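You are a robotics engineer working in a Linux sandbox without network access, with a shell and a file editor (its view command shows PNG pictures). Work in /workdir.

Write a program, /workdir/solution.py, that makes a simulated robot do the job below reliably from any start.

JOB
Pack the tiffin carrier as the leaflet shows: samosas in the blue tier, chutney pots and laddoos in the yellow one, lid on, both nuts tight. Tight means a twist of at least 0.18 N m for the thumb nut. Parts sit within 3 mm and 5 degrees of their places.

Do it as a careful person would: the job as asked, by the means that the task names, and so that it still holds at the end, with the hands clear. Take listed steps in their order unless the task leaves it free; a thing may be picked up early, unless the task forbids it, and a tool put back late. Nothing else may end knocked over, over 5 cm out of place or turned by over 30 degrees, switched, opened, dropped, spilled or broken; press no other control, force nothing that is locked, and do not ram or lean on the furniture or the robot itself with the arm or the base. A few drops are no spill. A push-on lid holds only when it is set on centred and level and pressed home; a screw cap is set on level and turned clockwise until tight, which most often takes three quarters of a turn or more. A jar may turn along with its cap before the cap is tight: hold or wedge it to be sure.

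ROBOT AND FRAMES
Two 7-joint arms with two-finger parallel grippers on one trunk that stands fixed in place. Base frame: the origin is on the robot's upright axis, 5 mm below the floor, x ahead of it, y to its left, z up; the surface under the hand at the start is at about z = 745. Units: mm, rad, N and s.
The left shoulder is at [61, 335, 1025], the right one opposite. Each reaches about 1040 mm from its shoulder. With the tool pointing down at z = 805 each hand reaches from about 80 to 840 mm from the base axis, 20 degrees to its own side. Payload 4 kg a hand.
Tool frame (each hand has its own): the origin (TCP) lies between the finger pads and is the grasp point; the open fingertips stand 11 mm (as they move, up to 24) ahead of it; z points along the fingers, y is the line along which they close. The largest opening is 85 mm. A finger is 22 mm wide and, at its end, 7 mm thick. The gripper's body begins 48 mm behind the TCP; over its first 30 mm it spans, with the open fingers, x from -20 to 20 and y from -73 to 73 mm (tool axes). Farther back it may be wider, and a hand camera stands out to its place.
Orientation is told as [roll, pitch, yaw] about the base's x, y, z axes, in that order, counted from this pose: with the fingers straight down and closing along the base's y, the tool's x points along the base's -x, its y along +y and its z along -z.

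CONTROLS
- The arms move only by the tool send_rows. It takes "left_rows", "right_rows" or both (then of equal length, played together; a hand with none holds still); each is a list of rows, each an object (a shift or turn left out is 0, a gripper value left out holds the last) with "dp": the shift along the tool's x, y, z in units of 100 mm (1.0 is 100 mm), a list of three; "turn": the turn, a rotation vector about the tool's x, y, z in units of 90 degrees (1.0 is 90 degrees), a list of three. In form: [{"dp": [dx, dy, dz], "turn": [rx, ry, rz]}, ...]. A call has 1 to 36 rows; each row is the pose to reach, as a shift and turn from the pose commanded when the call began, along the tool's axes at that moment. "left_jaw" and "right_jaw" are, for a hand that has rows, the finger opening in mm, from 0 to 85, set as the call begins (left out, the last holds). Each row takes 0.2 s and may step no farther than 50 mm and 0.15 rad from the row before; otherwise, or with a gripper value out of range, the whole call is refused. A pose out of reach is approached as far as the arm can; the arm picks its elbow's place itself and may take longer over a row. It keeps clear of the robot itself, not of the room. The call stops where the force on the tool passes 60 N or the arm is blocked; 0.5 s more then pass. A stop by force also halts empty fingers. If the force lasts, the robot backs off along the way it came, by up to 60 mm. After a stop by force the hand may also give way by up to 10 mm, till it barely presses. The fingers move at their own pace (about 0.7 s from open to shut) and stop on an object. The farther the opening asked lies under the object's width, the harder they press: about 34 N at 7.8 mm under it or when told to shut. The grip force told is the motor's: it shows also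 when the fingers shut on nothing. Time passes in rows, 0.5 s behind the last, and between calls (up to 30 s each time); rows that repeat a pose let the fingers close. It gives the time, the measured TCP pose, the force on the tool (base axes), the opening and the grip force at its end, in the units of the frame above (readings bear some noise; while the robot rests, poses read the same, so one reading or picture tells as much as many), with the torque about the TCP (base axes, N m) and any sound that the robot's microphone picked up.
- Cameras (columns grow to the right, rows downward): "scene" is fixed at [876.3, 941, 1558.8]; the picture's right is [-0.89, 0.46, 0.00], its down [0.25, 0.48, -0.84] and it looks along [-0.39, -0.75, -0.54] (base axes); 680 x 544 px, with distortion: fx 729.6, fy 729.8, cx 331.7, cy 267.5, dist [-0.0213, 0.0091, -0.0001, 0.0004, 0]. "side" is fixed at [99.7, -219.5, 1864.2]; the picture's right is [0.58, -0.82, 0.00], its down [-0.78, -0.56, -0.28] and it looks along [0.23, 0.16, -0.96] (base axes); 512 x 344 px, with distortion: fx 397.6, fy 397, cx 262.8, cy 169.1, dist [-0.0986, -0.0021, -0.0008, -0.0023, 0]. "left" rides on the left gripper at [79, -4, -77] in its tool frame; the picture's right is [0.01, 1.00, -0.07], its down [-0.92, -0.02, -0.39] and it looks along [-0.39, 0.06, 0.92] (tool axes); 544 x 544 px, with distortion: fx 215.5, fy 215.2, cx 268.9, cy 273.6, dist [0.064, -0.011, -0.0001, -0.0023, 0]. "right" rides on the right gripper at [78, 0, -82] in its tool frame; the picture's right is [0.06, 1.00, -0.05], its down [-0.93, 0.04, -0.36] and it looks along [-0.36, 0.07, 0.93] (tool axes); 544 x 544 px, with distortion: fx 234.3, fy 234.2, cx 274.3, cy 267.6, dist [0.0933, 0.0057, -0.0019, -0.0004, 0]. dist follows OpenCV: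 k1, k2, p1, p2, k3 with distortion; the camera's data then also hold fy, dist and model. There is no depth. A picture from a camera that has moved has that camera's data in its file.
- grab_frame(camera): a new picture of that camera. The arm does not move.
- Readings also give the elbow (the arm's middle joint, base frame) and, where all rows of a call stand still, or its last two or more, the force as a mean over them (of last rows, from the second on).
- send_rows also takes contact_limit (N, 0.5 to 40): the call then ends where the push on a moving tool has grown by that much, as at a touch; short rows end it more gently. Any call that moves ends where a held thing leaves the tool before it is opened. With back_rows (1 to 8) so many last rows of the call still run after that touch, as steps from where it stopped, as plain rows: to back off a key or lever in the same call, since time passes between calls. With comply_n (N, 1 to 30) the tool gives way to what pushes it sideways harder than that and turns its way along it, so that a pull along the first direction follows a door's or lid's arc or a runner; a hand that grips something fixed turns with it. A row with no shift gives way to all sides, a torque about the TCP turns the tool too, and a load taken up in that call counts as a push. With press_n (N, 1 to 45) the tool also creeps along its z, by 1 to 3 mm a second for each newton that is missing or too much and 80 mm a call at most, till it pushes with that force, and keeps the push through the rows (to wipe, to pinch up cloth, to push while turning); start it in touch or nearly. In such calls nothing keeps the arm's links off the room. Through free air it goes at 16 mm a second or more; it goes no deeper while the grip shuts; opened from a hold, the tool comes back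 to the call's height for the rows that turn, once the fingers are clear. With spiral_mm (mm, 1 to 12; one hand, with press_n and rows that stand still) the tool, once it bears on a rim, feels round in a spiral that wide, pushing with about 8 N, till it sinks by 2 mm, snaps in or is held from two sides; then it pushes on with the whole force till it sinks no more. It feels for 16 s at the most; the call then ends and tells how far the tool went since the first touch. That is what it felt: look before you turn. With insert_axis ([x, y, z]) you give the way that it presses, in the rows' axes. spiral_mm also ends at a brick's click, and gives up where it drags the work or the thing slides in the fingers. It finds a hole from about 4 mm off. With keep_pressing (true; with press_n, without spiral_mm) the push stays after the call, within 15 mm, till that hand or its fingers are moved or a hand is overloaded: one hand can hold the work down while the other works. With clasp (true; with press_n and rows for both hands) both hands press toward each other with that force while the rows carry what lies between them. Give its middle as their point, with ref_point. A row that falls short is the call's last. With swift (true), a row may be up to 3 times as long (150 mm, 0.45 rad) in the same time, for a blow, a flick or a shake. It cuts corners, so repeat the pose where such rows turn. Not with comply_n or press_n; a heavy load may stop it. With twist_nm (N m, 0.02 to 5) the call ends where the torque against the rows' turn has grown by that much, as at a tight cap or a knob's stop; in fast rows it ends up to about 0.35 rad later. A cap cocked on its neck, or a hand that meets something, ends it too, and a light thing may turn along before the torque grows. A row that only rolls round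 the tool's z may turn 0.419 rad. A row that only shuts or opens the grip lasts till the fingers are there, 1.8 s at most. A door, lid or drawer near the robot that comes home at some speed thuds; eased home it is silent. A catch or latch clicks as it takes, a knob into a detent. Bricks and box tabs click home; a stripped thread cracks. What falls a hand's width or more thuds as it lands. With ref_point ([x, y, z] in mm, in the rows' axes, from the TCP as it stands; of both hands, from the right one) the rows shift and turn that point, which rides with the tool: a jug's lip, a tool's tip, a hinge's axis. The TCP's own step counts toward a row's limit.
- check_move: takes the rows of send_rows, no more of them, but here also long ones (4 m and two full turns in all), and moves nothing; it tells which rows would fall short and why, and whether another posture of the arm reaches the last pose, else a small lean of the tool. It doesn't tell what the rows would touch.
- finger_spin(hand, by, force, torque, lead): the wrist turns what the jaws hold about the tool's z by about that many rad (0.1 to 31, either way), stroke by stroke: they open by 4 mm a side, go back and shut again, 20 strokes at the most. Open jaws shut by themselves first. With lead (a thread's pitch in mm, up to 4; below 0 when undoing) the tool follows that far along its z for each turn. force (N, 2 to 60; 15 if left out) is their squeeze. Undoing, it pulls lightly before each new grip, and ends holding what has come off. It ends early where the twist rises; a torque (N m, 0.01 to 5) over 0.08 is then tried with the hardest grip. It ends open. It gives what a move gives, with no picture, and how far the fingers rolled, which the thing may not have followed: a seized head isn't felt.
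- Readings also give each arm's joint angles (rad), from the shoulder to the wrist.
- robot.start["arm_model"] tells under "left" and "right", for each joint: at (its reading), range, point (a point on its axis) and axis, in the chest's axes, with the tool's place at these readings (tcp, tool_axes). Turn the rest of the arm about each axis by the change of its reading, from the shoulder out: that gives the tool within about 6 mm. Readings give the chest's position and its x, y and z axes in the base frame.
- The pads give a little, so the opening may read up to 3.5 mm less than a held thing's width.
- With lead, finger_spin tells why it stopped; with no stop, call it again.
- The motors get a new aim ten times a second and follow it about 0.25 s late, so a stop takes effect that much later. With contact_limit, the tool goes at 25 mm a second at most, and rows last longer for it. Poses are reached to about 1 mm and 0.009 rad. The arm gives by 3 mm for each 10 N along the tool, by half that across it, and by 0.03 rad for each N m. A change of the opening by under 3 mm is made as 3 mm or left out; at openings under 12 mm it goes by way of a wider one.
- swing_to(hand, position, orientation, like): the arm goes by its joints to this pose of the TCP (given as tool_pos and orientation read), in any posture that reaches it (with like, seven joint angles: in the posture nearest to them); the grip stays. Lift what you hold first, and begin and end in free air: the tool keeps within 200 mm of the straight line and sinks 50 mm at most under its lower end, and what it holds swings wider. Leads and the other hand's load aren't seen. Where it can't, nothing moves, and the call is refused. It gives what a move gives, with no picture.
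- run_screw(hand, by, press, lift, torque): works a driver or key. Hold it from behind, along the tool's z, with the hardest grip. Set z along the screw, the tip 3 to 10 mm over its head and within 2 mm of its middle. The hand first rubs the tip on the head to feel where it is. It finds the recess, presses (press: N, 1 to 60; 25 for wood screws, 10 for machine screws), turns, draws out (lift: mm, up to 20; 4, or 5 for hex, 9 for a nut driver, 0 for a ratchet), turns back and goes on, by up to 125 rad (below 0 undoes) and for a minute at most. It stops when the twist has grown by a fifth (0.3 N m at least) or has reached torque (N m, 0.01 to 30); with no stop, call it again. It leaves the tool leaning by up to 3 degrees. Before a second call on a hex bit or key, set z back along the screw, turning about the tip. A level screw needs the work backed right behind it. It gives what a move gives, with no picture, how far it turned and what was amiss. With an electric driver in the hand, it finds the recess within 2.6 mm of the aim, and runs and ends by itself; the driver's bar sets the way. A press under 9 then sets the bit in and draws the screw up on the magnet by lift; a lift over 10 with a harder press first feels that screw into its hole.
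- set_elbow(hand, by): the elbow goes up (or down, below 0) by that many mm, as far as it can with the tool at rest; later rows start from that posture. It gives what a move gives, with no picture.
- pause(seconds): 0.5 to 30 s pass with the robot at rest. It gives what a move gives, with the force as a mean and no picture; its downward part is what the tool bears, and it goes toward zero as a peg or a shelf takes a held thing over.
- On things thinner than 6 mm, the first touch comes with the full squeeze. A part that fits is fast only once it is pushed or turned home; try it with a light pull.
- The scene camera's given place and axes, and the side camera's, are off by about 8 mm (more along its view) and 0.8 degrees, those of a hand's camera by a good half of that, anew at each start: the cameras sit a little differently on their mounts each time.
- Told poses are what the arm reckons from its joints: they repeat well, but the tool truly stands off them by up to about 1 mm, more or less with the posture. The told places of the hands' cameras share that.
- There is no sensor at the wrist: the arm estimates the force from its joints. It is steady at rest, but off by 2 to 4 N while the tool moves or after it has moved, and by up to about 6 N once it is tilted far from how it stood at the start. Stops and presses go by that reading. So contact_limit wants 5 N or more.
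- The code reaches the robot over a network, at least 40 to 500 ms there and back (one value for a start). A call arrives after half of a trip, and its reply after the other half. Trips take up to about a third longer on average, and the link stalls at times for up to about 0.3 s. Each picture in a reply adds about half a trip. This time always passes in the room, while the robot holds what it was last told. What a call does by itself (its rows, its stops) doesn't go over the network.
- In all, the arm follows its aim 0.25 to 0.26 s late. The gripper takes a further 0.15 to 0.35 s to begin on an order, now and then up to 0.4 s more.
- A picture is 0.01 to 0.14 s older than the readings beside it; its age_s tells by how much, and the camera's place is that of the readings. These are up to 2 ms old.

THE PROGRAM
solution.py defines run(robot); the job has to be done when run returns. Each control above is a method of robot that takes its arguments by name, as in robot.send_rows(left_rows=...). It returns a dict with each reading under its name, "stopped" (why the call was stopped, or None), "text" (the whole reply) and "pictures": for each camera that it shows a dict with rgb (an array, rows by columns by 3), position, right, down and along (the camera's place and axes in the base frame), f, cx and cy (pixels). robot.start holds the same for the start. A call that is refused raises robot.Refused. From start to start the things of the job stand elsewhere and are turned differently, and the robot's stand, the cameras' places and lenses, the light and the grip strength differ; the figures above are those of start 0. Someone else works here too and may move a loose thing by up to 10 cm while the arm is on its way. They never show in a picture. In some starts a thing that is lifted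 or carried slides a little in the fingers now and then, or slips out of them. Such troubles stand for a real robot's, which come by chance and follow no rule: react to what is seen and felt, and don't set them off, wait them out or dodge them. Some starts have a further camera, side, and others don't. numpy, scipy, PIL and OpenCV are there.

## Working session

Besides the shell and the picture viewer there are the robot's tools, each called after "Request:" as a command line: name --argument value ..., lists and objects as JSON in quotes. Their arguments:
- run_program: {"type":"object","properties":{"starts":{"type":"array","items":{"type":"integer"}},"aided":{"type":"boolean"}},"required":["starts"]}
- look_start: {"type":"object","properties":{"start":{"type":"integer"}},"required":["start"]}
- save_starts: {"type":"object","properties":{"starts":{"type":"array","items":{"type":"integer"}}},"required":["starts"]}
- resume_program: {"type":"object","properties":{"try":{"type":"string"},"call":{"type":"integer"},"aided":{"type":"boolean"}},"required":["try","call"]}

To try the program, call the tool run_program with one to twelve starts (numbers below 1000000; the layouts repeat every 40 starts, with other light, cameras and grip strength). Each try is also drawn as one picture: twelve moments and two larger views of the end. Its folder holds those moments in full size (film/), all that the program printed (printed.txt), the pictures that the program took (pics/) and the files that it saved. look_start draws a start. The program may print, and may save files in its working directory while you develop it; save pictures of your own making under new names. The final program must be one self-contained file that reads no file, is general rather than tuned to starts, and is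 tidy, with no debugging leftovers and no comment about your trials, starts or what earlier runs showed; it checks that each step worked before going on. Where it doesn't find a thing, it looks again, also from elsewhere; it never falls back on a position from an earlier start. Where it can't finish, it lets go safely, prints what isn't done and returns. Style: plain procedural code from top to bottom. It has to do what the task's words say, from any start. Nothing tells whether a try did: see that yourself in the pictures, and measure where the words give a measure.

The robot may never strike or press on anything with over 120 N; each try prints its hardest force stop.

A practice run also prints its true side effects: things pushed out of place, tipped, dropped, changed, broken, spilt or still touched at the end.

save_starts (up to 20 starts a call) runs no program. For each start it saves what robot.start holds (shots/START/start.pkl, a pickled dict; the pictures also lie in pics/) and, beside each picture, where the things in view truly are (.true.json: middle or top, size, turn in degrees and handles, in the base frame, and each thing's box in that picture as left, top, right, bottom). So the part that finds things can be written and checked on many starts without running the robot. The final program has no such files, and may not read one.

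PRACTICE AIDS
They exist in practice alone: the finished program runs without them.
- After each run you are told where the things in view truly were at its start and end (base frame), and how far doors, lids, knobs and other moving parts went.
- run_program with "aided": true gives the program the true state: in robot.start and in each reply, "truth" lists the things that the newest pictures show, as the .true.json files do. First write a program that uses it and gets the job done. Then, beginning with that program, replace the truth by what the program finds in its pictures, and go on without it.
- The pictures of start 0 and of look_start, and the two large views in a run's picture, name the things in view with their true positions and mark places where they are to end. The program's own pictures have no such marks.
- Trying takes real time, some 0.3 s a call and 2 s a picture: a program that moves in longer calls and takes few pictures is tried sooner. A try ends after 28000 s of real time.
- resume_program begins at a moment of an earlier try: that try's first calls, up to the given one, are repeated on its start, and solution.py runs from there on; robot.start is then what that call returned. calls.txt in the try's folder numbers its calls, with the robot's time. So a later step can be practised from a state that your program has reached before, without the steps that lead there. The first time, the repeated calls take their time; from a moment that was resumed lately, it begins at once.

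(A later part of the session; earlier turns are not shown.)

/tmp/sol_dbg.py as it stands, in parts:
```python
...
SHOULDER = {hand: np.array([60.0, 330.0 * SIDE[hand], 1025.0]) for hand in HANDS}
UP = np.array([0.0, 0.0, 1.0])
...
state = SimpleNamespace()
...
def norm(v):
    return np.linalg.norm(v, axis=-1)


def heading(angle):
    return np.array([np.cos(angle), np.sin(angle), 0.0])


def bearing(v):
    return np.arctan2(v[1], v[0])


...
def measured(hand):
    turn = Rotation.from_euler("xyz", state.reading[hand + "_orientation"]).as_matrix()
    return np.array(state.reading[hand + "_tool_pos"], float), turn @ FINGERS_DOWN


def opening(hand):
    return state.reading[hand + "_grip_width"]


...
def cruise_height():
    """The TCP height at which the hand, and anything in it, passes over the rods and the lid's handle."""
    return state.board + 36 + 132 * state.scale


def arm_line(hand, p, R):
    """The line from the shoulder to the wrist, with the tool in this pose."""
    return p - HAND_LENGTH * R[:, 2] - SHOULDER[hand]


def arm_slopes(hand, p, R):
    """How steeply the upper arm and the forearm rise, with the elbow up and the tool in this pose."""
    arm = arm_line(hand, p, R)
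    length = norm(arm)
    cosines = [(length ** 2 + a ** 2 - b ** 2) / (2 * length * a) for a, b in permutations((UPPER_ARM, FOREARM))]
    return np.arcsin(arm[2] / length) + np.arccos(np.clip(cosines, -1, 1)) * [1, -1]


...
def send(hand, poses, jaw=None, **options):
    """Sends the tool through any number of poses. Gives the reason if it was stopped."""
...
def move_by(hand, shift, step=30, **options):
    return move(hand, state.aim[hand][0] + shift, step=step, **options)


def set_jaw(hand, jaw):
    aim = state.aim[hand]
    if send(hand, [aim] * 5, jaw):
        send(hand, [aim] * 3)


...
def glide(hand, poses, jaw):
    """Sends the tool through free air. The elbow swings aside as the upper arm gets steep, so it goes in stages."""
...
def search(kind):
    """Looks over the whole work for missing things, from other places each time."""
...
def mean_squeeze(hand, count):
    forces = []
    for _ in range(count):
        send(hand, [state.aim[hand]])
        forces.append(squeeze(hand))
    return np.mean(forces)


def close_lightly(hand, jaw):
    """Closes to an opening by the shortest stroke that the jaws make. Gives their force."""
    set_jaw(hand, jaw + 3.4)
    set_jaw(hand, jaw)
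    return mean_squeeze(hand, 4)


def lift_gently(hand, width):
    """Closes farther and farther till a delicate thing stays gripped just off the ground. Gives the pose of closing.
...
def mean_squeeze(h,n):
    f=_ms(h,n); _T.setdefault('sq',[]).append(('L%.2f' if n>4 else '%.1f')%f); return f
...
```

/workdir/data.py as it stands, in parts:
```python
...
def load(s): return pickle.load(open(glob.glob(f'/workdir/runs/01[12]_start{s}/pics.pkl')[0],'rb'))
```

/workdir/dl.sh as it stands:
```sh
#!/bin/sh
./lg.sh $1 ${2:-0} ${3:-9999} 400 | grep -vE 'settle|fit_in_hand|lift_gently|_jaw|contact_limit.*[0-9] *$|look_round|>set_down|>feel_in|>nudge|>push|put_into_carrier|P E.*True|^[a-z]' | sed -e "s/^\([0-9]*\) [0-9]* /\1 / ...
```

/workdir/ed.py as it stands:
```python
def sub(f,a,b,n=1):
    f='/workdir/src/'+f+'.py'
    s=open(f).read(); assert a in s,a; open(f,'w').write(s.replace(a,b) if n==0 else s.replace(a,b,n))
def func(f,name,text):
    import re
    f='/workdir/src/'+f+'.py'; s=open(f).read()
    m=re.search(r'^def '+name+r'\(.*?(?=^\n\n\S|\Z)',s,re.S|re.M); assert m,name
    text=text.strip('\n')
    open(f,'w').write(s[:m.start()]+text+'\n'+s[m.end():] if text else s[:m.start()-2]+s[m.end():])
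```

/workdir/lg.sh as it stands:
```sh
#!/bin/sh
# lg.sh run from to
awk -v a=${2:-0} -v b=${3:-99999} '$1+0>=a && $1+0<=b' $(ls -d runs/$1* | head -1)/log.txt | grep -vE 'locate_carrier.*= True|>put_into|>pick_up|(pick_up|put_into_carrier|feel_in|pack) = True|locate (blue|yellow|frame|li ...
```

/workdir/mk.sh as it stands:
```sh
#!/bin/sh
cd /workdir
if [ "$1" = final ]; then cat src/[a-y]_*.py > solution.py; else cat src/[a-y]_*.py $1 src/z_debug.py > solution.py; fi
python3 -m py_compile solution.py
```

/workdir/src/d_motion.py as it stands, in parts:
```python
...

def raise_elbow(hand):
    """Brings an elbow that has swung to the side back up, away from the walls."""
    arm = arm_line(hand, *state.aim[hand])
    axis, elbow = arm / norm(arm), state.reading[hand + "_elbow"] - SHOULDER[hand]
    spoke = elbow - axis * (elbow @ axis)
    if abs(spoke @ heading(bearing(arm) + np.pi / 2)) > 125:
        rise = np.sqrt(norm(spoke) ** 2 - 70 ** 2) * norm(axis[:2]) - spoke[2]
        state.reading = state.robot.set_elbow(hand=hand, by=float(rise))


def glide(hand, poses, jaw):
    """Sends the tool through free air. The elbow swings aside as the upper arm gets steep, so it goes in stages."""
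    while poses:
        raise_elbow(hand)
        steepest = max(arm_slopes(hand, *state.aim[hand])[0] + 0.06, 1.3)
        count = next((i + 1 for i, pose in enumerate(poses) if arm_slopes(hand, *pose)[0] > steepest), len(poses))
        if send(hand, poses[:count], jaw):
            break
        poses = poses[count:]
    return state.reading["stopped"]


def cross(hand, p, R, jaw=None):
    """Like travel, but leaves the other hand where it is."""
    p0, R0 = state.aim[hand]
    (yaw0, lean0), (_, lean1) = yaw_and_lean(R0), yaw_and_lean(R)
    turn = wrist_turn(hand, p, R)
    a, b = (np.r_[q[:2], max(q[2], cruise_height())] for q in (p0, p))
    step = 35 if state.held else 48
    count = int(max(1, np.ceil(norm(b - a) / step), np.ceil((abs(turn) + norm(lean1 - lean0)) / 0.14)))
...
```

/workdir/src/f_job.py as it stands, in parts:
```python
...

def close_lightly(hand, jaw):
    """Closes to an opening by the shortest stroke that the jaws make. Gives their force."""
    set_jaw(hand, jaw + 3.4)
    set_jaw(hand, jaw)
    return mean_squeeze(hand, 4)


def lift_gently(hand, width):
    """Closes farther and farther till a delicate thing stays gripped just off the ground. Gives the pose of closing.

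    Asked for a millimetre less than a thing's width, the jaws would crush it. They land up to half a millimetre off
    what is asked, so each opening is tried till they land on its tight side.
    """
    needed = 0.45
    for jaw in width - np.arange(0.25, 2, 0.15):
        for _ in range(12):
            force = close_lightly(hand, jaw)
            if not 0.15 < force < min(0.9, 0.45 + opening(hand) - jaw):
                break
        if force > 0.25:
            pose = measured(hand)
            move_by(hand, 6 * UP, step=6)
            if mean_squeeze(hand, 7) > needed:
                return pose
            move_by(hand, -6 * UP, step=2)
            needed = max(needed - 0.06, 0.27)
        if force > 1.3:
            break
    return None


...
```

```bash
cd /workdir && for d in runs/052_*; do echo "$d $(tail -1 $d/printed.txt | cut -c1-50) $(grep -m1 '>tighten_nuts' $d/log.txt | cut -d' ' -f1) $(grep 'pull_tight' $d/log.txt | cut -d' ' -f1)"; awk '/>tighten_nuts/{f=1} f' $d/log.txt | grep ELBOW | sed 's/  */ /g' | cut -c1-110; done; cat runs/052_*/log.txt | grep ELBOW | sed 's/.*\] \[\([^]]*\)\]$/\1/' | awk '{printf "%.1f ", sqrt($1*$1+$2*$2+$3*$3)}'
```

```text
runs/052_start2 cpu 34 (-490.1, 912) (726.1, 653) {'elbow!': 8, 's 799 906
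913 1428 p176 ELBOW left [237.1, 1.0, 1218.1] [268.0, 91.0, 1302.1] [0.876, 0.843, 0.606] [1.5 0.9 0.3]
922 1445 p178 ELBOW right [168.9, -489.1, 1399.1] [155.0, -430.0, 1423.1] [-0.756, 0.346, -0.915] [0. 0. 0.]
runs/052_start42 cpu 91 (-509.9, 33) (629.0, 833) {'elbow!': 3, 'se  
runs/052_start45 cpu 32 (-527.0, 615) (483.0, 12) {'elbow!': 6, 'se 657 751
757 1264 p145 ELBOW right [239.9, -526.9, 1351.0] [184.9, -409.1, 1419.0] [-0.517, 0.37, -0.784] [ 1.6 -0.3 0.
759 1269 p145 ELBOW left [296.0, 50.0, 1232.0] [309.1, 118.3, 1289.0] [0.726, 0.881, 0.642] [ 3.3 -0.4 0.3]
runs/052_start47 cpu 30 (-476.9, 34) (449.0, 12) {'elbow!': 4, 'set 636 711
718 1159 p128 ELBOW left [188.0, -22.0, 1217.1] [225.1, 105.7, 1341.0] [0.962, 0.712, 0.639] [ 1.5 0.9 -0. ]
727 1178 p130 ELBOW right [164.0, -472.0, 1406.9] [155.2, -425.0, 1423.9] [-0.73, 0.335, -0.876] [0.1 0. 0.1]
runs/052_start50 cpu 32 (-560.0, 848) (459.9, 2) {'elbow!': 3, 'set 752 843
849 1298 p160 ELBOW right [241.0, -560.0, 1327.9] [173.9, -421.0, 1420.0] [-0.621, 0.363, -0.833] [-2.1 0.3 0.
851 1302 p160 ELBOW left [241.9, -14.0, 1186.1] [260.0, 119.8, 1329.1] [0.833, 0.752, 0.614] [0.2 0.1 0.2]
runs/052_start56 cpu 33 (-442.9, 632) (534.1, 2) {'elbow!': 5, 'set 542 616
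623 1072 p136 ELBOW left [220.0, -13.9, 1206.9] [236.0, 142.0, 1356.9] [0.845, 0.651, 0.646] [0.3 0.7 0.4]
runs/052_start81 cpu 34 (-557.0, 870) (447.9, 1) {'elbow!': 5, 'set 780 864
869 1503 p151 ELBOW right [396.9, -374.2, 1273.0] [354.0, -312.3, 1325.0] [0.084, 0.784, -0.562] [-1.9 0.3 0.1
871 1511 p151 ELBOW right [244.0, -557.0, 1327.9] [174.9, -416.0, 1420.2] [-0.592, 0.36, -0.813] [-2.1 1.3 1.1
873 1516 p151 ELBOW left [261.1, 23.1, 1231.1] [279.1, 109.8, 1308.9] [0.808, 0.82, 0.658] [0.3 0.9 0. ]
runs/052_start86 cpu 32 (-538.1, 883) (606.0, 573) {'settle': 15, ' 822 878
884 1274 p171 ELBOW right [247.9, -538.1, 1338.0] [186.0, -413.0, 1418.0] [-0.532, 0.377, -0.801] [ 2.1 -0.6 0
886 1277 p171 ELBOW left [233.9, 8.0, 1233.1] [246.9, 149.0, 1356.0] [0.794, 0.656, 0.641] [1.1 0.4 0.3]
runs/052_start89 cpu 34 (-603.1, 980) (510.0, 541) {'elbow!': 7, 's 878 969
974 1551 p146 ELBOW right [264.9, -418.1, 1382.0] [229.9, -363.2, 1408.2] [-0.152, 0.435, -0.698] [-0.1 0.1 0.
977 1561 p146 ELBOW left [129.1, -34.9, 1224.1] [189.0, 86.1, 1342.0] [1.108, 0.707, 0.613] [0.2 0.1 0.5]
986 1579 p148 ELBOW right [261.0, -603.0, 1274.8] [154.0, -418.0, 1425.1] [-0.695, 0.321, -0.822] [ 0.4 0.3 -0
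runs/052_start90 cpu 34 (-565.0, 885) (439.0, 606) {'elbow!': 6, 's 797 879
884 1454 p167 ELBOW right [399.0, -348.0, 1274.0] [359.0, -294.0, 1318.2] [0.14, 0.806, -0.548] [-0.6 0.1 0.3]
886 1462 p167 ELBOW right [255.1, -565.0, 1313.9] [179.1, -419.9, 1417.9] [-0.595, 0.372, -0.817] [ 2.6 -0.9 -
888 1466 p167 ELBOW left [300.0, 51.0, 1228.8] [311.8, 125.9, 1293.1] [0.702, 0.871, 0.627] [ 1.8 -0.8 0. ]
runs/052_start94 cpu 31 (-480.2, 34) (436.1, 14) {'elbow!': 4, 'set 600 694
701 1277 p139 ELBOW left [259.9, 15.9, 1220.9] [277.0, 125.8, 1322.1] [0.777, 0.778, 0.627] [0.4 0.8 0.4]
710 1296 p141 ELBOW right [165.0, -470.0, 1408.1] [157.0, -434.2, 1421.0] [-0.763, 0.356, -0.939] [ 0. -0.1 0.
runs/052_start95 cpu 30 (-531.1, 809) (431.8, 13) {'elbow!': 5, 'se 698 803
808 1424 p131 ELBOW right [313.0, -408.1, 1351.9] [281.9, -350.0, 1381.8] [-0.063, 0.565, -0.555] [ 0.1 -0.1 0
810 1432 p131 ELBOW right [232.1, -531.1, 1352.1] [180.0, -409.1, 1419.8] [-0.532, 0.358, -0.759] [-0.3 -0.5 0
812 1436 p131 ELBOW left [207.9, -10.1, 1224.0] [243.1, 89.0, 1317.0] [0.941, 0.794, 0.607] [0.1 0.1 0.1]
0.2 16.9 16.8 0.9 0.5 0.9 1.8 0.0 0.1 0.2 0.6 0.2 0.5 0.5 0.5 1.7 3.3 0.4 0.3 1.7 0.1 0.2 2.3 0.3 0.2 0.5 0.3 1.2 0.9 0.5 1.2 1.9 2.7 0.9 0.7 2.2 1.2 0.1 0.3 0.7 0.4 0.3 0.5 0.5 0.2 0.6 0.5 0.7 2.8 2.0 0.0 0.2 1.0 0.1 0.4 0.2 0.2 0.6 0.2 
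```

```bash
cd /workdir && grep -h "lift_gently" runs/04[349]*/log.txt runs/052*/log.txt | sed 's/.*lift_gently //; s/\(\.[0-9][0-9]\)[0-9]*/\1/g; s/= \[2\]//; s/right/r/; s/left/l/; s/ 0\././g' > /tmp/lg.txt; wc -l /tmp/lg.txt; awk '{print int($2)}' /tmp/lg.txt | sort -n | uniq -c | tr '\n' ';'; echo; grep -E "L.*L" /tmp/lg.txt | awk '$2>30 && $2<38' | head -40; awk '$1+0>=676 && $1+0<=692' runs/052_start42/log.txt | cut -c1-200
```

```text
436 /tmp/lg.txt
     15 34;     37 35;     46 36;      6 37;      2 39;     18 40;     23 41;     64 42;     32 43;     64 44;     55 45;     74 46;
l 34.48  D0.55.6.7 L0.43.6.2.5.6.3.5.2.4.2.1 1.4 L1.16
l 34.81  D0.85.1.1.1.5 L0.41.5 L0.40
r 35.74  D1.15.1.1 1.0 L0.31.2.2.1.1.1 1.8 L1.56
l 36.46  D1.15.1.2.2.5 L0.41.2.3.1.1.1.0 1.9 L1.93
l 34.37  D0.55.2.3.4 L0.33.2.2.2.2.2.2.3.5.4.1.9 L0.61
l 35.37  D0.70.5 L0.29.4.1.1 1.8 L1.64
l 34.33  D1.00.4.3.5 L0.36.0.1.0.1.5 L0.73
688 1114 p96       . l {'left_jaw': 34.7} [597.1, 58.8, 772.0] F [0.6, 0.5, -0.8] T -0.15  w 35.0 0.0 stopped in row 5 (left hand): the held thing left the tool; the commanded pose is now the measured
```

```bash
cd /workdir && grep -n "GRIP\b" -A8 src/e_plan.py | head -40; grep -n "DELICATE\|^SOFT" src/b_shapes.py src/e_plan.py | head; grep -l "broken" runs/*/printed.txt | head; ls x
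```

```text
6:GRIP = {"samosa": (44.2, 13, 3), "laddoo": (35.1, 14, 4), "pot": (40.9, 13, 4), "nut": (24.7, 13, 10),
7-        "cross": (25.5, 10, 9), "wall": (3.8, 16, 12), "lid": (12.8, 22, 14), "frame": (5.8, 26, 18)}
8-
9-
10-def in_carrier(thing):
11-    return thing.kind in DELICATE and bool(state.stack) and apart(thing.p, state.stack[0].p) < TIER_INSIDE
12-
13-
14-def grips(thing):
--
43:        width, to_take, to_release = GRIP[name]
44-        to_take = 7 if in_carrier(thing) else to_take
45-        width *= 1 if name == "cross" else state.scale
46-        for flip in (-1, 1):
47-            for lean in leans:
48-                R = axes @ tool_axes(closing + flip * np.pi / 2, lean)
49-                slant = norm(lean_of(-R[:, 2]))
50-                if slant < 1.0:
51-                    p = at(thing, point) + R[:, 2] * (depth - (kind == "nut") * 8 * slant - fingertip(width))
src/b_shapes.py:13:SOFT = ("samosa", "laddoo")
src/b_shapes.py:14:DELICATE = SOFT + ("pot",)
src/e_plan.py:11:    return thing.kind in DELICATE and bool(state.stack) and apart(thing.p, state.stack[0].p) < TIER_INSIDE
runs/045_start15/printed.txt
drop.py
drops.txt
elb.py
j1.py
j2.py
lad1.py
nut1.py
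nut2.py
nut3.py
nut4.py
nut5.py
nut6.py
nutdrop.py
nutlib.py
res.py
resume.py
rim.py
show3.py
soft.py
soft2.py
soft3.py
soft4.py
soft5.py
vib1.py
```

```bash
cd /workdir && cat > /tmp/a.py <<'E'
import glob,re,numpy as np
rows=[]
for f in sorted(glob.glob('runs/04[3459]*/log.txt')+glob.glob('runs/052*/log.txt')):
    kind=None; L=open(f).read().split('\n')
    for i,l in enumerate(L):
        m=re.search(r'>pick_up (\w+)\[',l)
        if m: kind=m.group(1); tl=re.search(r' t([\d.]+) ',l).group(1)
        if 'lift_gently' in l:
            s=l.split(' D')[-1].split()
            res=next((x.split('=')[1].strip() for x in L[i:i+60] if re.search(r' pick_up =',x)),'?')
            rows.append((kind,f[5:-8],float(s[0]),s[1:],res,tl))
for k in ('samosa','pot','laddoo'):
    r=[x for x in rows if x[0]==k]
    n=[sum(not a.startswith('L') for a in x[3]) for x in r]
    last=[float(x[3][-1][1:]) for x in r if x[3][-1].startswith('L')]
    print(k,len(r),'closings',np.percentile(n,[10,50,90,100]),'D',np.percentile([x[2] for x in r],[10,50,90,100]),'lastL',np.percentile(last,[5,25,50,75,90,100]))
    print('  fails',[(x[1],x[3][-2:]) for x in r if x[4]!='True'][:14])
print(' | '.join('%s'%(' '.join(a.replace('0.','.') for a in x[3])) for x in rows if x[0]=='laddoo' and len(x[3])<40)[:4200])
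E
python3 /tmp/a.py
```

```text
samosa 219 closings [ 1.  3. 14. 17.] D [2.50e-01 2.50e-01 2.57e+02 8.83e+02] lastL [0.566 0.78  0.99  1.225 1.59  2.51 ]
  fails [('044_start54', ['0.1', '0.0'])]
pot 113 closings [ 1.  3. 14. 16.] D [2.500e-01 2.500e-01 5.686e+02 1.089e+03] lastL [0.807 1.21  1.59  1.905 2.166 3.47 ]
  fails [('043_start42', ['0.4', 'L0.10'])]
laddoo 104 closings [ 1.  4. 14. 30.] D [2.500e-01 5.500e-01 7.507e+02 1.226e+03] lastL [0.572 0.78  1.1   1.4   1.888 2.76 ]
  fails [('052_start42', ['0.0', '0.1'])]
630 p98 lift_gently left 35.077048944387 = (array([611.5, -19.7, 782.8]), array([[ .3, 1. , . ], | 702 p107 lift_gently left 35.077048944387 = (array([333.7, 292.1, 775.2]), array([[ .3, -.9, . ], | 1117 p106 lift_gently left 36.62282507359344 = (array([428.5, 275.8, 786.5]), array([[ .6, .8, . ], | 1184 p115 lift_gently left 36.62282507359344 = (array([525.6, 325.7, 779.1]), array([[-.1, -1. , -. ], | 1405 p132 lift_gently left 36.69017642423798 = (array([647.4, 141. , 785. ]), array([[ .5, .9, -. ], | 1462 p141 lift_gently left 36.69017642423798 = (array([698.6, 162.7, 785.6]), array([[-1., -., .], | 946 p116 lift_gently right 36.63402321520596 = (array([758.9, -57. , 788.9]), array([[ .9, .3, .2], | 1004 p123 lift_gently right 36.63402321520596 = (array([535.1, 71.6, 788.2]), array([[ .4, .9, -. ], | 1075 p132 lift_gently left 36.63402321520596 = (array([513. , 179.2, 789.6]), array([[-., -1., -.], | 583 p96 lift_gently left 35.26831299008232 = (array([596.5, 59.2, 771.8]), array([[ .3, .9, . ], | 728 p111 lift_gently left 35.26831299008232 = (array([445.4, 323.6, 765.6]), array([[-.4, .9, .2], | 845 p123 lift_gently left 35.26831299008232 = (array([442.9, 234.3, 775.3]), array([[ .9, .4, -.3], | 972 p136 lift_gently left 35.26831299008232 = (array([413.2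, 223. , 772.4]), array([[-.4, -.9, . ], | 971 p114 lift_gently left 36.0721631417598 = (array([422.4, 14.8, 787.1]), array([[-.2, 1. , -. ], | 1025 p123 lift_gently left 36.0721631417598 = (array([447.9, 164.7, 787. ]), array([[-1., ., .], | 999 p182 lift_gently left 36.62303840443763 = (array([428.8, 274.3, 788.6]), array([[ .4, -.9, -. ], | 1136 p191 lift_gently left 36.62303840443763 = (array([526.4, 323.6, 78.5]), array([[-.3, 1. , . ], | 1330 p100 lift_gently left 35.22625790498253 = (array([596.7, 57.9, 772.7]), array([[ .7, .7, -. ], | 1499 p115 lift_gently left 35.22625790498253 = (array([438.4, 316.2, 769.3]), array([[-.1, 1. , . ], | 1698 p128 lift_gently left 35.22625790498253 = (array([415.4, 227.5, 773.5]), array([[-.3, -.9, . ], | 1.0 L.84 | .5 .4 .3 .2 .1 .9 L1.01 | .7 .6 .5 1.5 L1.39 | 1.5 L1.57 | 1.5 L1.54 | 1.1 L.96 | .6 .7 L.43 .6 .2 .5 .6 .3 .5 .2 .4 .2 .1 1.4 L1.16 | .1 .6 L.60 | .1 .0 .0 1.2 L1.21 | .0 .1 1.1 L.99 | .9 L.90 | .1 .1 .0 1.2 L1.11 | .8 .4 2.0 L2.01 | .1 .1 .1 .1 .0 .9 L.73 | .8 .2 .2 .2 .1 .1 .6 .8 L.64 | .1 .1 .1 .5 L.41 .5 L.40 | .3 .3 .1 1.2 L1.31 | 1.5 L1.20 | .1 .0 1.5 L1.27 | .3 1.9 L2.07 | .5 .7 .3 .1 .2 .3 .2 .2 .1 1.4 L1.70 | .3 1.8 L1.91 | .7 1.8 L1.80 | 1.0 L.77 | 1.7 L1.40 | .1 .0 .1 .8 L.67 | .1 .0 .0 .6 L.69 | .9 L.84 | 2.9 L2.76 | 1.0 L1.04 | .5 .3 .2 .1 2.1 L2.09 | .8 L.59 | .1 .0 .1 .7 L.57 | .1 .1 1.0 L.31 .2 .2 .1 .1 .1 1.8 L1.56 | 1.4 L1.46 | 1.7 L1.37 | .1 .1 .9 L.84 | .1 .2 .2 .5 L.41 .2 .3 .1 .1 .1 .0 1.9 L1.93 | 1.4 L1.33 | .1 .1 .1 .9 L1.10 | 1.0 L.81 | .1 .1 .1 1.5 L1.50 | .0 .1 .6 L.73 | 2.2 L2.19 | .4 .5 .4 .5 .6 .3 .6 L.73 | .2 .3 .4 L.33 .2 .2 .2 .2 .2 .2 .3 .5 .4 .1 .9 L.61 | .3 .7 L.64 | .2 .2 .1 .1 .2 .2 .0 .1 .1 .9 L.83 | .3 1.3 L1.21 | .5 L.29 .4 .1 .1 1.8 L1.64 | .0 1.3 L1.26 | 1.5 L1.66 | 1.3 L1.24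 | .6 L.79 | .1 .1 .1 .0 .1 .0 1.3 L1.20 | .1 .1 .1 .0 .7 L.86 | .1 .1 .1 .7 L.61 | .4 .3 .1 1.6 L1.30 | .2 .3 .3 .4 .3 .1 .3 .5 .2 .3 .6 .6 L.40 .7 .3 .6 .3 .4 .3 .3 .0 .1 .1 .2 .2 .1 .1 .1 .2 .0 .1 | .2 .1 .1 .0 .2 .1 .1 .7 L.56 | .4 .2 .4 .3 .2 .3 .4 .4 .6 .3 .1 .5 .2 .1 .0 .8 L.49 | .3 .3 .2 .5 .0 .1 .9 L.96 | 1.3 L1.29 | .8 .4 .3 .5 1.1 L1.40 | .8 .4 .4 .5 .6 .6 1.2 L1.37 | .3 .1 1.2 L.96 | 1.0 L1.09 | 1.1 L.91 | 1.0 L.67 | .1 .1 .0 .1 .1 1.3 L1.30 | .8 1.1 L.51 | 1.6 L1.66 | .1 .1 .0 .0 1.8 L1.93 | .0 .1 .9 L.91 | .4 2.0 L1.94 | .4 .4 .3 .5 1.1 L.89 | .4 .3 .5 L.36 .0 .1 .0 .1 .5 L.73 | .1 .0 .0 .1 .4 .4 .3 .5 .2 .2 .3 .6 .5 .5 .2 .2 .6 L.66 | .1 .0 .9 L1.10 | 1.0 L1.00 | .4 .2 .5 .4 .5 .5 .6 L.74 | .9 L.91 | 1.2 L1.10 | .2 1.7 L1.49
```

```bash
cd /workdir; sed -n '672,692p' runs/052_start42/calls.txt | awk '{printf "%s:%.1f ", $1, $2-p; p=$2}'; echo; ./dl.sh 052_start42 540 760 170 | head -20; cat x/soft5.py | head -40
```

```text
672:1092.4 673:1.1 674:1.2 675:1.9 676:1.9 677:1.2 678:1.1 679:1.2 680:1.1 681:2.0 682:1.9 683:1.2 684:1.1 685:1.2 686:1.1 687:2.0 688:2.3 689:1.5 690:1.2 691:1.1 692:1.2 
557 p94 locate pot[516 -55 793 ] y-48 t0 s0.79 E[0 0 0 0 0 ] [2] = True 
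557 p94 inspect left = True [0 0 -0]P [-0 0 -0]P REL aim[0 -0 -0] fall[0 0 0]
557 p94 >pack laddoo
557 p94 plan laddoo[596 58 741] y-0 t0 s0.94 E[0 0 0 0 0 ] [2] = way(left c22 laddoo lean0.00 to yellow[511 -116 793]) 
561 p96 locate laddoo[597 58 741] y-0 t0 s0.95 E[1 0 -0 0 0 ] [2] = True 
561 p96 locate nut[629 -166 741] y0 t0 s0.91 E[0 -0 0 0 0 ] [2] = False 
755 p96 pick_up = False 
755 p96 plan laddoo[597 58 741] y-0 t0 s0.95 E[1 0 -0 0 0 ] [2] = way(left c26 laddoo lean0.00 to yellow[511 -116 793]) 
759 p98 locate laddoo[597 58 741] y-0 t0 s0.95 E[-0 0 -0 0 0 ] [2] = False 


OUT=[]
def close_on(hand, grip):
    o=[]; name={'pot':'chutney pot'}.get(grip.name,grip.name); p0,R=state.aim[hand]
    def z():
        tr=state.robot.grab_frame(camera=hand)['truth']; p=measured(hand)[0]
        q=min((q for q in tr if q['name']==name),key=lambda q:apart(np.array(q['centre']),p)); return np.r_[(np.array(q['centre'])-p)@R,q['tilt']]
    for dx,dz in ((0,0),(0,2.5),(5,0),(0,0),(0,2.5),(-5,0)):
        set_jaw(hand,grip.width+6); move(hand,p0+R@[dx,0,dz],step=2); r=[]
        for rep in range(14):
            a=grip.width-0.3
            send(hand,[state.aim[hand]]*2,a+3.4); s=send(hand,[state.aim[hand]]*5,a); f=[squeeze(hand)]
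            for k in range(3): s=send(hand,[state.aim[hand]]) or s; f.append(squeeze(hand))
            r.append((opening(hand)-a,np.mean(f),bool(s)))
            if np.mean(f)>0.9 or (np.mean(f)>0.3 and np.mean(f)-r[-1][0]>0.45): break
        z0=z(); move_by(hand,9*UP,step=8); f=[]
        for k in range(6): send(hand,[state.aim[hand]]); f.append(squeeze(hand))
        w=opening(hand)-a; z1=z(); state.robot.pause(seconds=25); z2=z(); slid=np.clip(z2[2]-z0[2],0,9)
        move_by(hand,-(9-slid)*UP,step=2); o.append((dx,dz,r,z0,z1,z2,w,f))
    OUT.append((grip.name,hand[0],o)); pickle.dump((0,state.scale,OUT),open('out.pkl','wb'))
    set_jaw(hand,grip.take)
def do_job():
    state.setbacks=0
    first_look()
    for t in [t for t in state.things if t.kind=='samosa']:
        m=len(OUT)
        for k in range(3):
            w=plan(t,free_spots(t)) if len(OUT)==m else None
            if w: pick_up(t,w)
def clear_hands(): pass
def open_steps(): return []
```

```bash
cd /workdir && ls runs/*/out.pkl; cat x/soft4.py | head -24; cat x/soft3.py | head -20
```

```text
runs/018_start0/out.pkl
runs/018_start12/out.pkl
runs/018_start41/out.pkl
runs/018_start7/out.pkl
runs/018_start9/out.pkl
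runs/040_start0/out.pkl
runs/040_start1/out.pkl
runs/040_start10/out.pkl
runs/040_start17/out.pkl
runs/040_start2/out.pkl
runs/040_start41/out.pkl
runs/040_start42/out.pkl
runs/040_start82/out.pkl
runs/041_start42/out.pkl
runs/042_start1/out.pkl
runs/042_start10/out.pkl
runs/042_start17/out.pkl
runs/042_start42/out.pkl


OUT=[]
def close_on(hand, grip):
    o=[]; held=0; kicks=0; name={'pot':'chutney pot'}.get(grip.name,grip.name)
    def z():
        tr=state.robot.grab_frame(camera=hand)['truth']; p=measured(hand)[0]
        return min((q for q in tr if q['name']==name),key=lambda q:apart(np.array(q['centre']),p))['centre'][2]
    z0=z()
    for d in np.arange(-0.6,2.0,0.15):
        r=[]; lift=None
        for rep in range(2 if held<2 else 6):
            send(hand,[state.aim[hand]]*2,grip.width-d+3.4); s=send(hand,[state.aim[hand]]*5,grip.width-d); f=[squeeze(hand)]
            for k in range(3 if held<2 else 1): s=send(hand,[state.aim[hand]]) or s; f.append(squeeze(hand))
            r.append((grip.width-opening(hand),f,bool(s))); kicks+=bool(s) or max(f)>12
            if kicks: break
        if not kicks and held<2 and np.mean(f[1:])>0.18:
            move_by(hand,8*UP,step=8); state.robot.pause(seconds=15); lift=z()-z0; held+=lift>=7; move_by(hand,-min(lift,8)*UP,step=2)
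            set_jaw(hand,grip.width+4); move_by(hand,-(8-min(lift,8))*UP)
        o.append((d,r,lift))
        if kicks: break
    OUT.append((grip.name,hand[0],o)); pickle.dump((state.F,state.scale,OUT),open('out.pkl','wb'))
    set_jaw(hand,grip.take)
def do_job():


def init(robot):
    state.__dict__.update(robot=robot, reading=robot.start, resting=set(), white={}, scale=1.02, board=750.0,
                          correction={hand: np.zeros((4, 3)) for hand in HANDS}, things=[], stack=[], held=None,
                          setbacks=0, give={}, carrier_lost=False, random=np.random.default_rng(0))
    state.aim = {hand: measured(hand) for hand in HANDS}
OUT=[]
def close_on(hand, grip):
    o=[]; bad=0
    for d in np.arange(0.6,3.4,0.3):
        for rows in (1,5):
            send(hand,[state.aim[hand]],grip.width+3); r=[]
            for k in range(2):
                s=send(hand,[state.aim[hand]]*(rows if k==0 else 1),grip.width-d if k==0 else None)
                r.append((grip.width-opening(hand),squeeze(hand),bool(s)))
            o.append((d,rows,r)); bad+=r[0][2] or r[1][2] or r[1][1]>17
        if bad>=2 or (bad and squeeze(hand)<.3) or (d>2.3 and squeeze(hand)<.2): break
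    OUT.append((grip.name,hand[0],o))
    set_jaw(hand,grip.take)
```

```bash
cd /workdir && cat > /tmp/a.py <<'E'
import glob,pickle,numpy as np
np.set_printoptions(precision=2,suppress=True,linewidth=200)
for f in sorted(glob.glob('runs/040*/out.pkl')):
    F,s,O=pickle.load(open(f,'rb'))
    for name,h,o in O:
        if name!='laddoo': continue
        print(f[9:-8],h,' '.join('%.2f:'%d+','.join(('%.1f'%np.mean(ff[1:]))[0 if np.mean(ff[1:])>=.95 else 1:]+('K' if k or max(ff)>12 else '') for w,ff,k in r)+('' if l is None else '^%d'%l) for d,r,l in o if d>-0.2))
E
python3 /tmp/a.py
```

```text
start0 r -0.15:.5,.3^8 0.00:.1,.1 0.15:.1,.0 0.30:.1,.1 0.45:.1,.0 0.60:.8,.7^8 0.75:.2,.2,1.7,1.3,.6,.4 0.90:1.4,.8,.9,1.3,.5,.7 1.05:1.7,.9,.4,1.3,.5,1.2 1.20:1.8,.9,.5,1.5,.8,.7 1.35:1.5,1.3,1.6,1.0,.2,1.5 1.50:1.1,.7,2.1,1.2,1.0,1.8 1.65:.9,1.5,4.9,1.1,2.3,1.0 1.80:2.1,1.7,2.4,.9K
start1 l -0.15:.4,.5,.2,.1,.3,.0 0.00:.1,.1,.0,1.5,1.1,.4 0.15:.7,.5,.9,.2,.3,2.2 0.30:.9,.9,1.0,.6,.4,2.2 0.45:1.6,1.2,.8,2.1,2.0,1.5 0.60:1.0,.9,2.5,1.6,1.4,1.1 0.75:2.9,1.2,1.3,1.5,2.9,1.9 0.90:1.3,2.8,1.9,2.0,3.3,2.7 1.05:6.5,8.0,2.2,8.7,2.8,7.7 1.20:2.4,8.4,2.7,8.7,2.7,7.9 1.35:9.0,3.4,7.7,7.8,.1K
start10 l -0.15:.2,.1 0.00:.0,.9^7 0.15:.7,.7^7 0.30:.1,.5,.4,.3,.4,.0 0.45:.8,.1,.3,.1,.1,1.2 0.60:1.0,.9,.4,.3,.8,.0 0.75:2.0,1.7,1.0,1.1,.6,.6 0.90:2.4,1.7,1.1,.9,.6,.3 1.05:2.1,2.2,1.3,1.1,.1,2.1 1.20:1.5,1.2,.9,2.8,2.1,2.2 1.35:1.4,2.6,2.1,1.6,.7,2.2 1.50:2.3,2.0,1.4,3.3,2.1,2.0 1.65:3.4,2.1,1.8,8.2,2.8,1.7 1.80:8.9,2.3,.1K
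start17 r -0.15:.1,.1 0.00:.4,.6^8 0.15:.4,.2^0 0.30:.0,.1 0.45:.1,.0 0.60:.0,.1 0.75:.7,.6^8 0.90:.1,.7,.3,.4,.4,.0 1.05:.4,1.0,.0,.5,.2,.4 1.20:.8,.5,.5,.1,.3,.1 1.35:1.2,.8,.6,.5,.0,1.3 1.50:1.1,.6,.8,1.2,.5,.6 1.65:1.3,1.1,1.2,.5,.5,.6 1.80:.7,1.6,.9,.4,1.0,.8 1.95:.0K
start2 r -0.15:.4,.1,.3,.2,.1,.0 0.00:.1,.1,.1,.0,.0,.0 0.15:1.6,.8,1.0,.3,1.0,.9 0.30:.3,.2,.5,.6,1.3,1.6 0.45:.9,.5,.8,1.3,.2,.3 0.60:1.2,1.5,.9,1.0,.3,.9 0.75:2.0,1.1,.9,1.3,.6,.9 0.90:2.0,1.8,1.6,.0K
start41 l -0.15:.1,.1 0.00:.0,.0 0.15:.3,.4^0 0.30:.2,.2^0 0.45:.0,.2^0 0.60:.3,.3^0 0.75:.1,.2 0.90:.9,.7^8 1.05:.7,.7^8 1.20:.4,.3,.1,1.3,.9,.8 1.35:.8,.5,.5,.5,.9,.7 1.50:2.1,1.3,.7,.7,.5,1.0 1.65:1.5,.6,1.3,1.2,.9,.8 1.80:.3K
start42 r -0.15:.0,.0 0.00:.1,.2 0.15:.4,.4^8 0.30:.3,.6,.5,.7,.1,.0 0.45:.1,.2,.1,.2,.1,.4 0.60:.9,.2,.8,.5,.5,.2 0.75:.2,.1,1.0,.0,.4,.4 0.90:.6,1.2,1.1,.5,.7,.3 1.05:.1,.0,.2,.5,1.1,.1 1.20:.0K
start82 r -0.15:.1,.1 0.00:.1,.0 0.15:.0,.0 0.30:1.1,.9^8 0.45:.5,.7^7 0.60:.3,1.8,.9,1.0,.8,.8 0.75:1.6,1.6,1.2,1.4,.1,.5 0.90:1.8,1.4,1.3,6.0,1.7,1.3 1.05:1.3,.6,2.4,1.8,1.4,5.7 1.20:1.9,1.4,6.1,2.3,1.6,5.9 1.35:1.6,6.9,2.5,1.6,6.2,1.7 1.50:6.4,2.1,6.7,2.4,7.1,2.1 1.65:7.1,2.5,5.6,7.8,3.1,6.8 1.80:7.7,3.2,5.6,6.9,8.4,2.6 1.95:3.8,8.3,2.7,3.9,9.2,2.8
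```

```bash
cd /workdir && cat > solution.py <<'E'
import numpy as np
def run(robot):
    def go(j):
        w=[robot.send_rows(left_rows=[{}]*5,left_jaw=float(j))['left_grip_width']]
        return w
    def rd(w):
        return np.mean(w+[robot.send_rows(left_rows=[{}])['left_grip_width'] for _ in range(2)])
    g=np.random.default_rng(0)
    go(49)
    for name,st in (('3.4',[3.4]*16),('3.7',[3.7]*12),('4.0',[4.0]*12),('4.4',[4.4]*12),('rnd',3.4+g.random(16))):
        o=[]
        for s in st:
            go(34.9+s); o.append(rd(go(34.9))-34.9)
        print(name,' '.join('%d'%round(10*x) for x in o))
    print(np.round(st,1))
E
```

```text
(no output)
```

Request:
run_program --starts '[42]' --aided true

```text
start 42: the program ran to its end; ended at 439 s after 273 calls; force stops 0; side effects: none; picture: runs/057_start42/film.png
truly, at the start (base frame, mm): tiffin frame middle [555.0, -103.0, 794.0], turned -95.0 degrees; blue tier middle [599.0, 239.0, 761.0], turned -109.0 degrees; yellow tier middle [584.0, -441.0, 761.0], turned 33.0 degrees; samosa middle [415.0, 59.0, 752.0], turned 168.0 degrees; samosa middle [430.0, -44.0, 752.0], turned -15.0 degrees; samosa middle [388.0, -141.0, 752.0], turned 13.0 degrees; samosa middle [405.0, -240.0, 752.0], turned -170.0 degrees; chutney pot middle [525.0, 65.0, 757.0], turned -158.0 degrees; laddoo middle [596.0, 58.0, 757.0], turned -153.0 degrees; chutney pot middle [392.0, 243.0, 757.0], turned -88.0 degrees; laddoo middle [439.0, 311.0, 750.0], turned -175.0 degrees; tiffin lid middle [360.0, -409.0, 761.0], turned -111.0 degrees; thumb nut middle [374.0, 120.0, 748.0], turned 138.0 degrees; thumb nut middle [629.0, -166.0, 748.0], turned 99.0 degrees; grey pastry board middle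 [479.0, -118.0, 737.0], turned -91.0 degrees; tiffin carrier leaflet middle [838.0, 6.0, 861.0], turned -93.0 degrees
truly, at the end (base frame, mm): tiffin frame middle [555.0, -103.0, 794.0], turned -95.0 degrees; blue tier middle [599.0, 239.0, 761.0], turned -109.0 degrees; yellow tier middle [584.0, -441.0, 761.0], turned 33.0 degrees; samosa middle [415.0, 59.0, 752.0], turned 168.0 degrees; samosa middle [430.0, -44.0, 752.0], turned -15.0 degrees; samosa middle [388.0, -141.0, 752.0], turned 13.0 degrees; samosa middle [405.0, -240.0, 752.0], turned -170.0 degrees; chutney pot middle [525.0, 65.0, 757.0], turned -158.0 degrees; laddoo middle [596.0, 58.0, 757.0], turned -153.0 degrees; chutney pot middle [392.0, 243.0, 757.0], turned -88.0 degrees; laddoo middle [439.0, 311.0, 750.0], turned -175.0 degrees; tiffin lid middle [360.0, -409.0, 761.0], turned -111.0 degrees; thumb nut middle [374.0, 120.0, 748.0], turned 138.0 degrees; thumb nut middle [629.0, -166.0, 748.0], turned 99.0 degrees; grey pastry board middle [479.0, -118.0, 737.0], turned -91.0 degrees; tiffin carrier leaflet middle [838.0, 6.0, 861.0], turned -93.0 degrees
3.4 4 4 4 4 4 4 4 4 5 4 5 5 5 5 5 4
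3.7 4 4 8 -3 -3 8 5 8 8 8 8 5
4.0 8 5 7 5 5 8 -3 -3 -3 -2 -3 -3
4.4 8 7 4 4 4 5 4 4 5 8 8 7
rnd 4 8 8 4 8 8 7 4 5 8 8 -2 -3 1 1 1
[4.  3.7 3.4 3.4 4.2 4.3 4.  4.1 3.9 4.3 4.2 3.4 4.3 3.4 4.1 3.6]
```

```bash
cd /workdir && mkdir -p old/c10 && cp src/* old/c10/ && cat > /tmp/e.py <<'E'
from ed import *
func('f_job','close_lightly','''def close_lightly(hand, jaw, stroke=3.4):
    """Closes to an opening by about the shortest stroke that the jaws make. Gives their force."""
    set_jaw(hand, jaw + stroke)
    set_jaw(hand, jaw)
    return mean_squeeze(hand, 4)
''')
func('f_job','lift_gently','''def lift_gently(hand, width):
    """Closes farther and farther till a delicate thing stays gripped just off the ground. Gives the pose of closing.

    Asked for a millimetre less than a thing's width, the jaws would crush it. They land up to half a millimetre off
    what is asked, so an opening at which they touch is tried, with changing strokes, till they land on its tight side.
    """
    needed = 0.45
    for jaw in width - np.arange(0.25, 2, 0.15):
        forces, slips = [], 0
        while not forces or (np.mean(forces) > 0.15 and len(forces) < 16 and slips < 2):
            forces.append(close_lightly(hand, jaw, 3.4 + 0.6 * (len(forces) // 3 % 2)))
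            if forces[-1] > np.clip(0.45 + opening(hand) - jaw, 0.25, 0.9):
                pose = measured(hand)
                move_by(hand, 6 * UP, step=6)
                if mean_squeeze(hand, 7) > needed:
                    return pose
                move_by(hand, -6 * UP, step=2)
                if forces[-1] > 1.3:
                    return None
                needed, slips = max(needed - 0.04, 0.27), slips + 1
    return None
''')
func('d_motion','raise_elbow','''def elbow_sag(hand):
    """How far the elbow has to come back up, if it has swung to the side where the walls are."""
    arm = arm_line(hand, *state.aim[hand])
    axis, elbow = arm / norm(arm), state.reading[hand + "_elbow"] - SHOULDER[hand]
    spoke = elbow - axis * (elbow @ axis)
    if abs(spoke @ heading(bearing(arm) + np.pi / 2)) < 125:
        return 0.0
    return float(np.sqrt(norm(spoke) ** 2 - 70 ** 2) * norm(axis[:2]) - spoke[2])
''')
func('d_motion','glide','''def glide(hand, poses, jaw):
    """Sends the tool through free air, and sets the elbow right where the tool is high above the work.

    The elbow swings aside as the upper arm gets steep and as the wrist turns, so such moves go in stages.
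    """
    high = cruise_height() - 1
    while poses:
        p0, R0 = state.aim[hand]
        if elbow_sag(hand) and p0[2] > high:
            state.reading = state.robot.set_elbow(hand=hand, by=elbow_sag(hand))
        steepest = max(arm_slopes(hand, p0, R0)[0] + 0.06, 1.3)
        ends = [arm_slopes(hand, p, R)[0] > steepest or R[:, 0] @ R0[:, 0] < 0
                or (p[2] > high >= p0[2] and elbow_sag(hand) > 0) for p, R in poses[:-3]]
        count = ends.index(True) + 1 if any(ends) else len(poses)
        if send(hand, poses[:count], jaw):
            break
        poses = poses[count:]
    return state.reading["stopped"]
''')
E
PYTHONPATH=. python3 /tmp/e.py && grep -n "raise_elbow" src/*.py; python3 lint.py; ./mk.sh
```

```text
undefined run error
```

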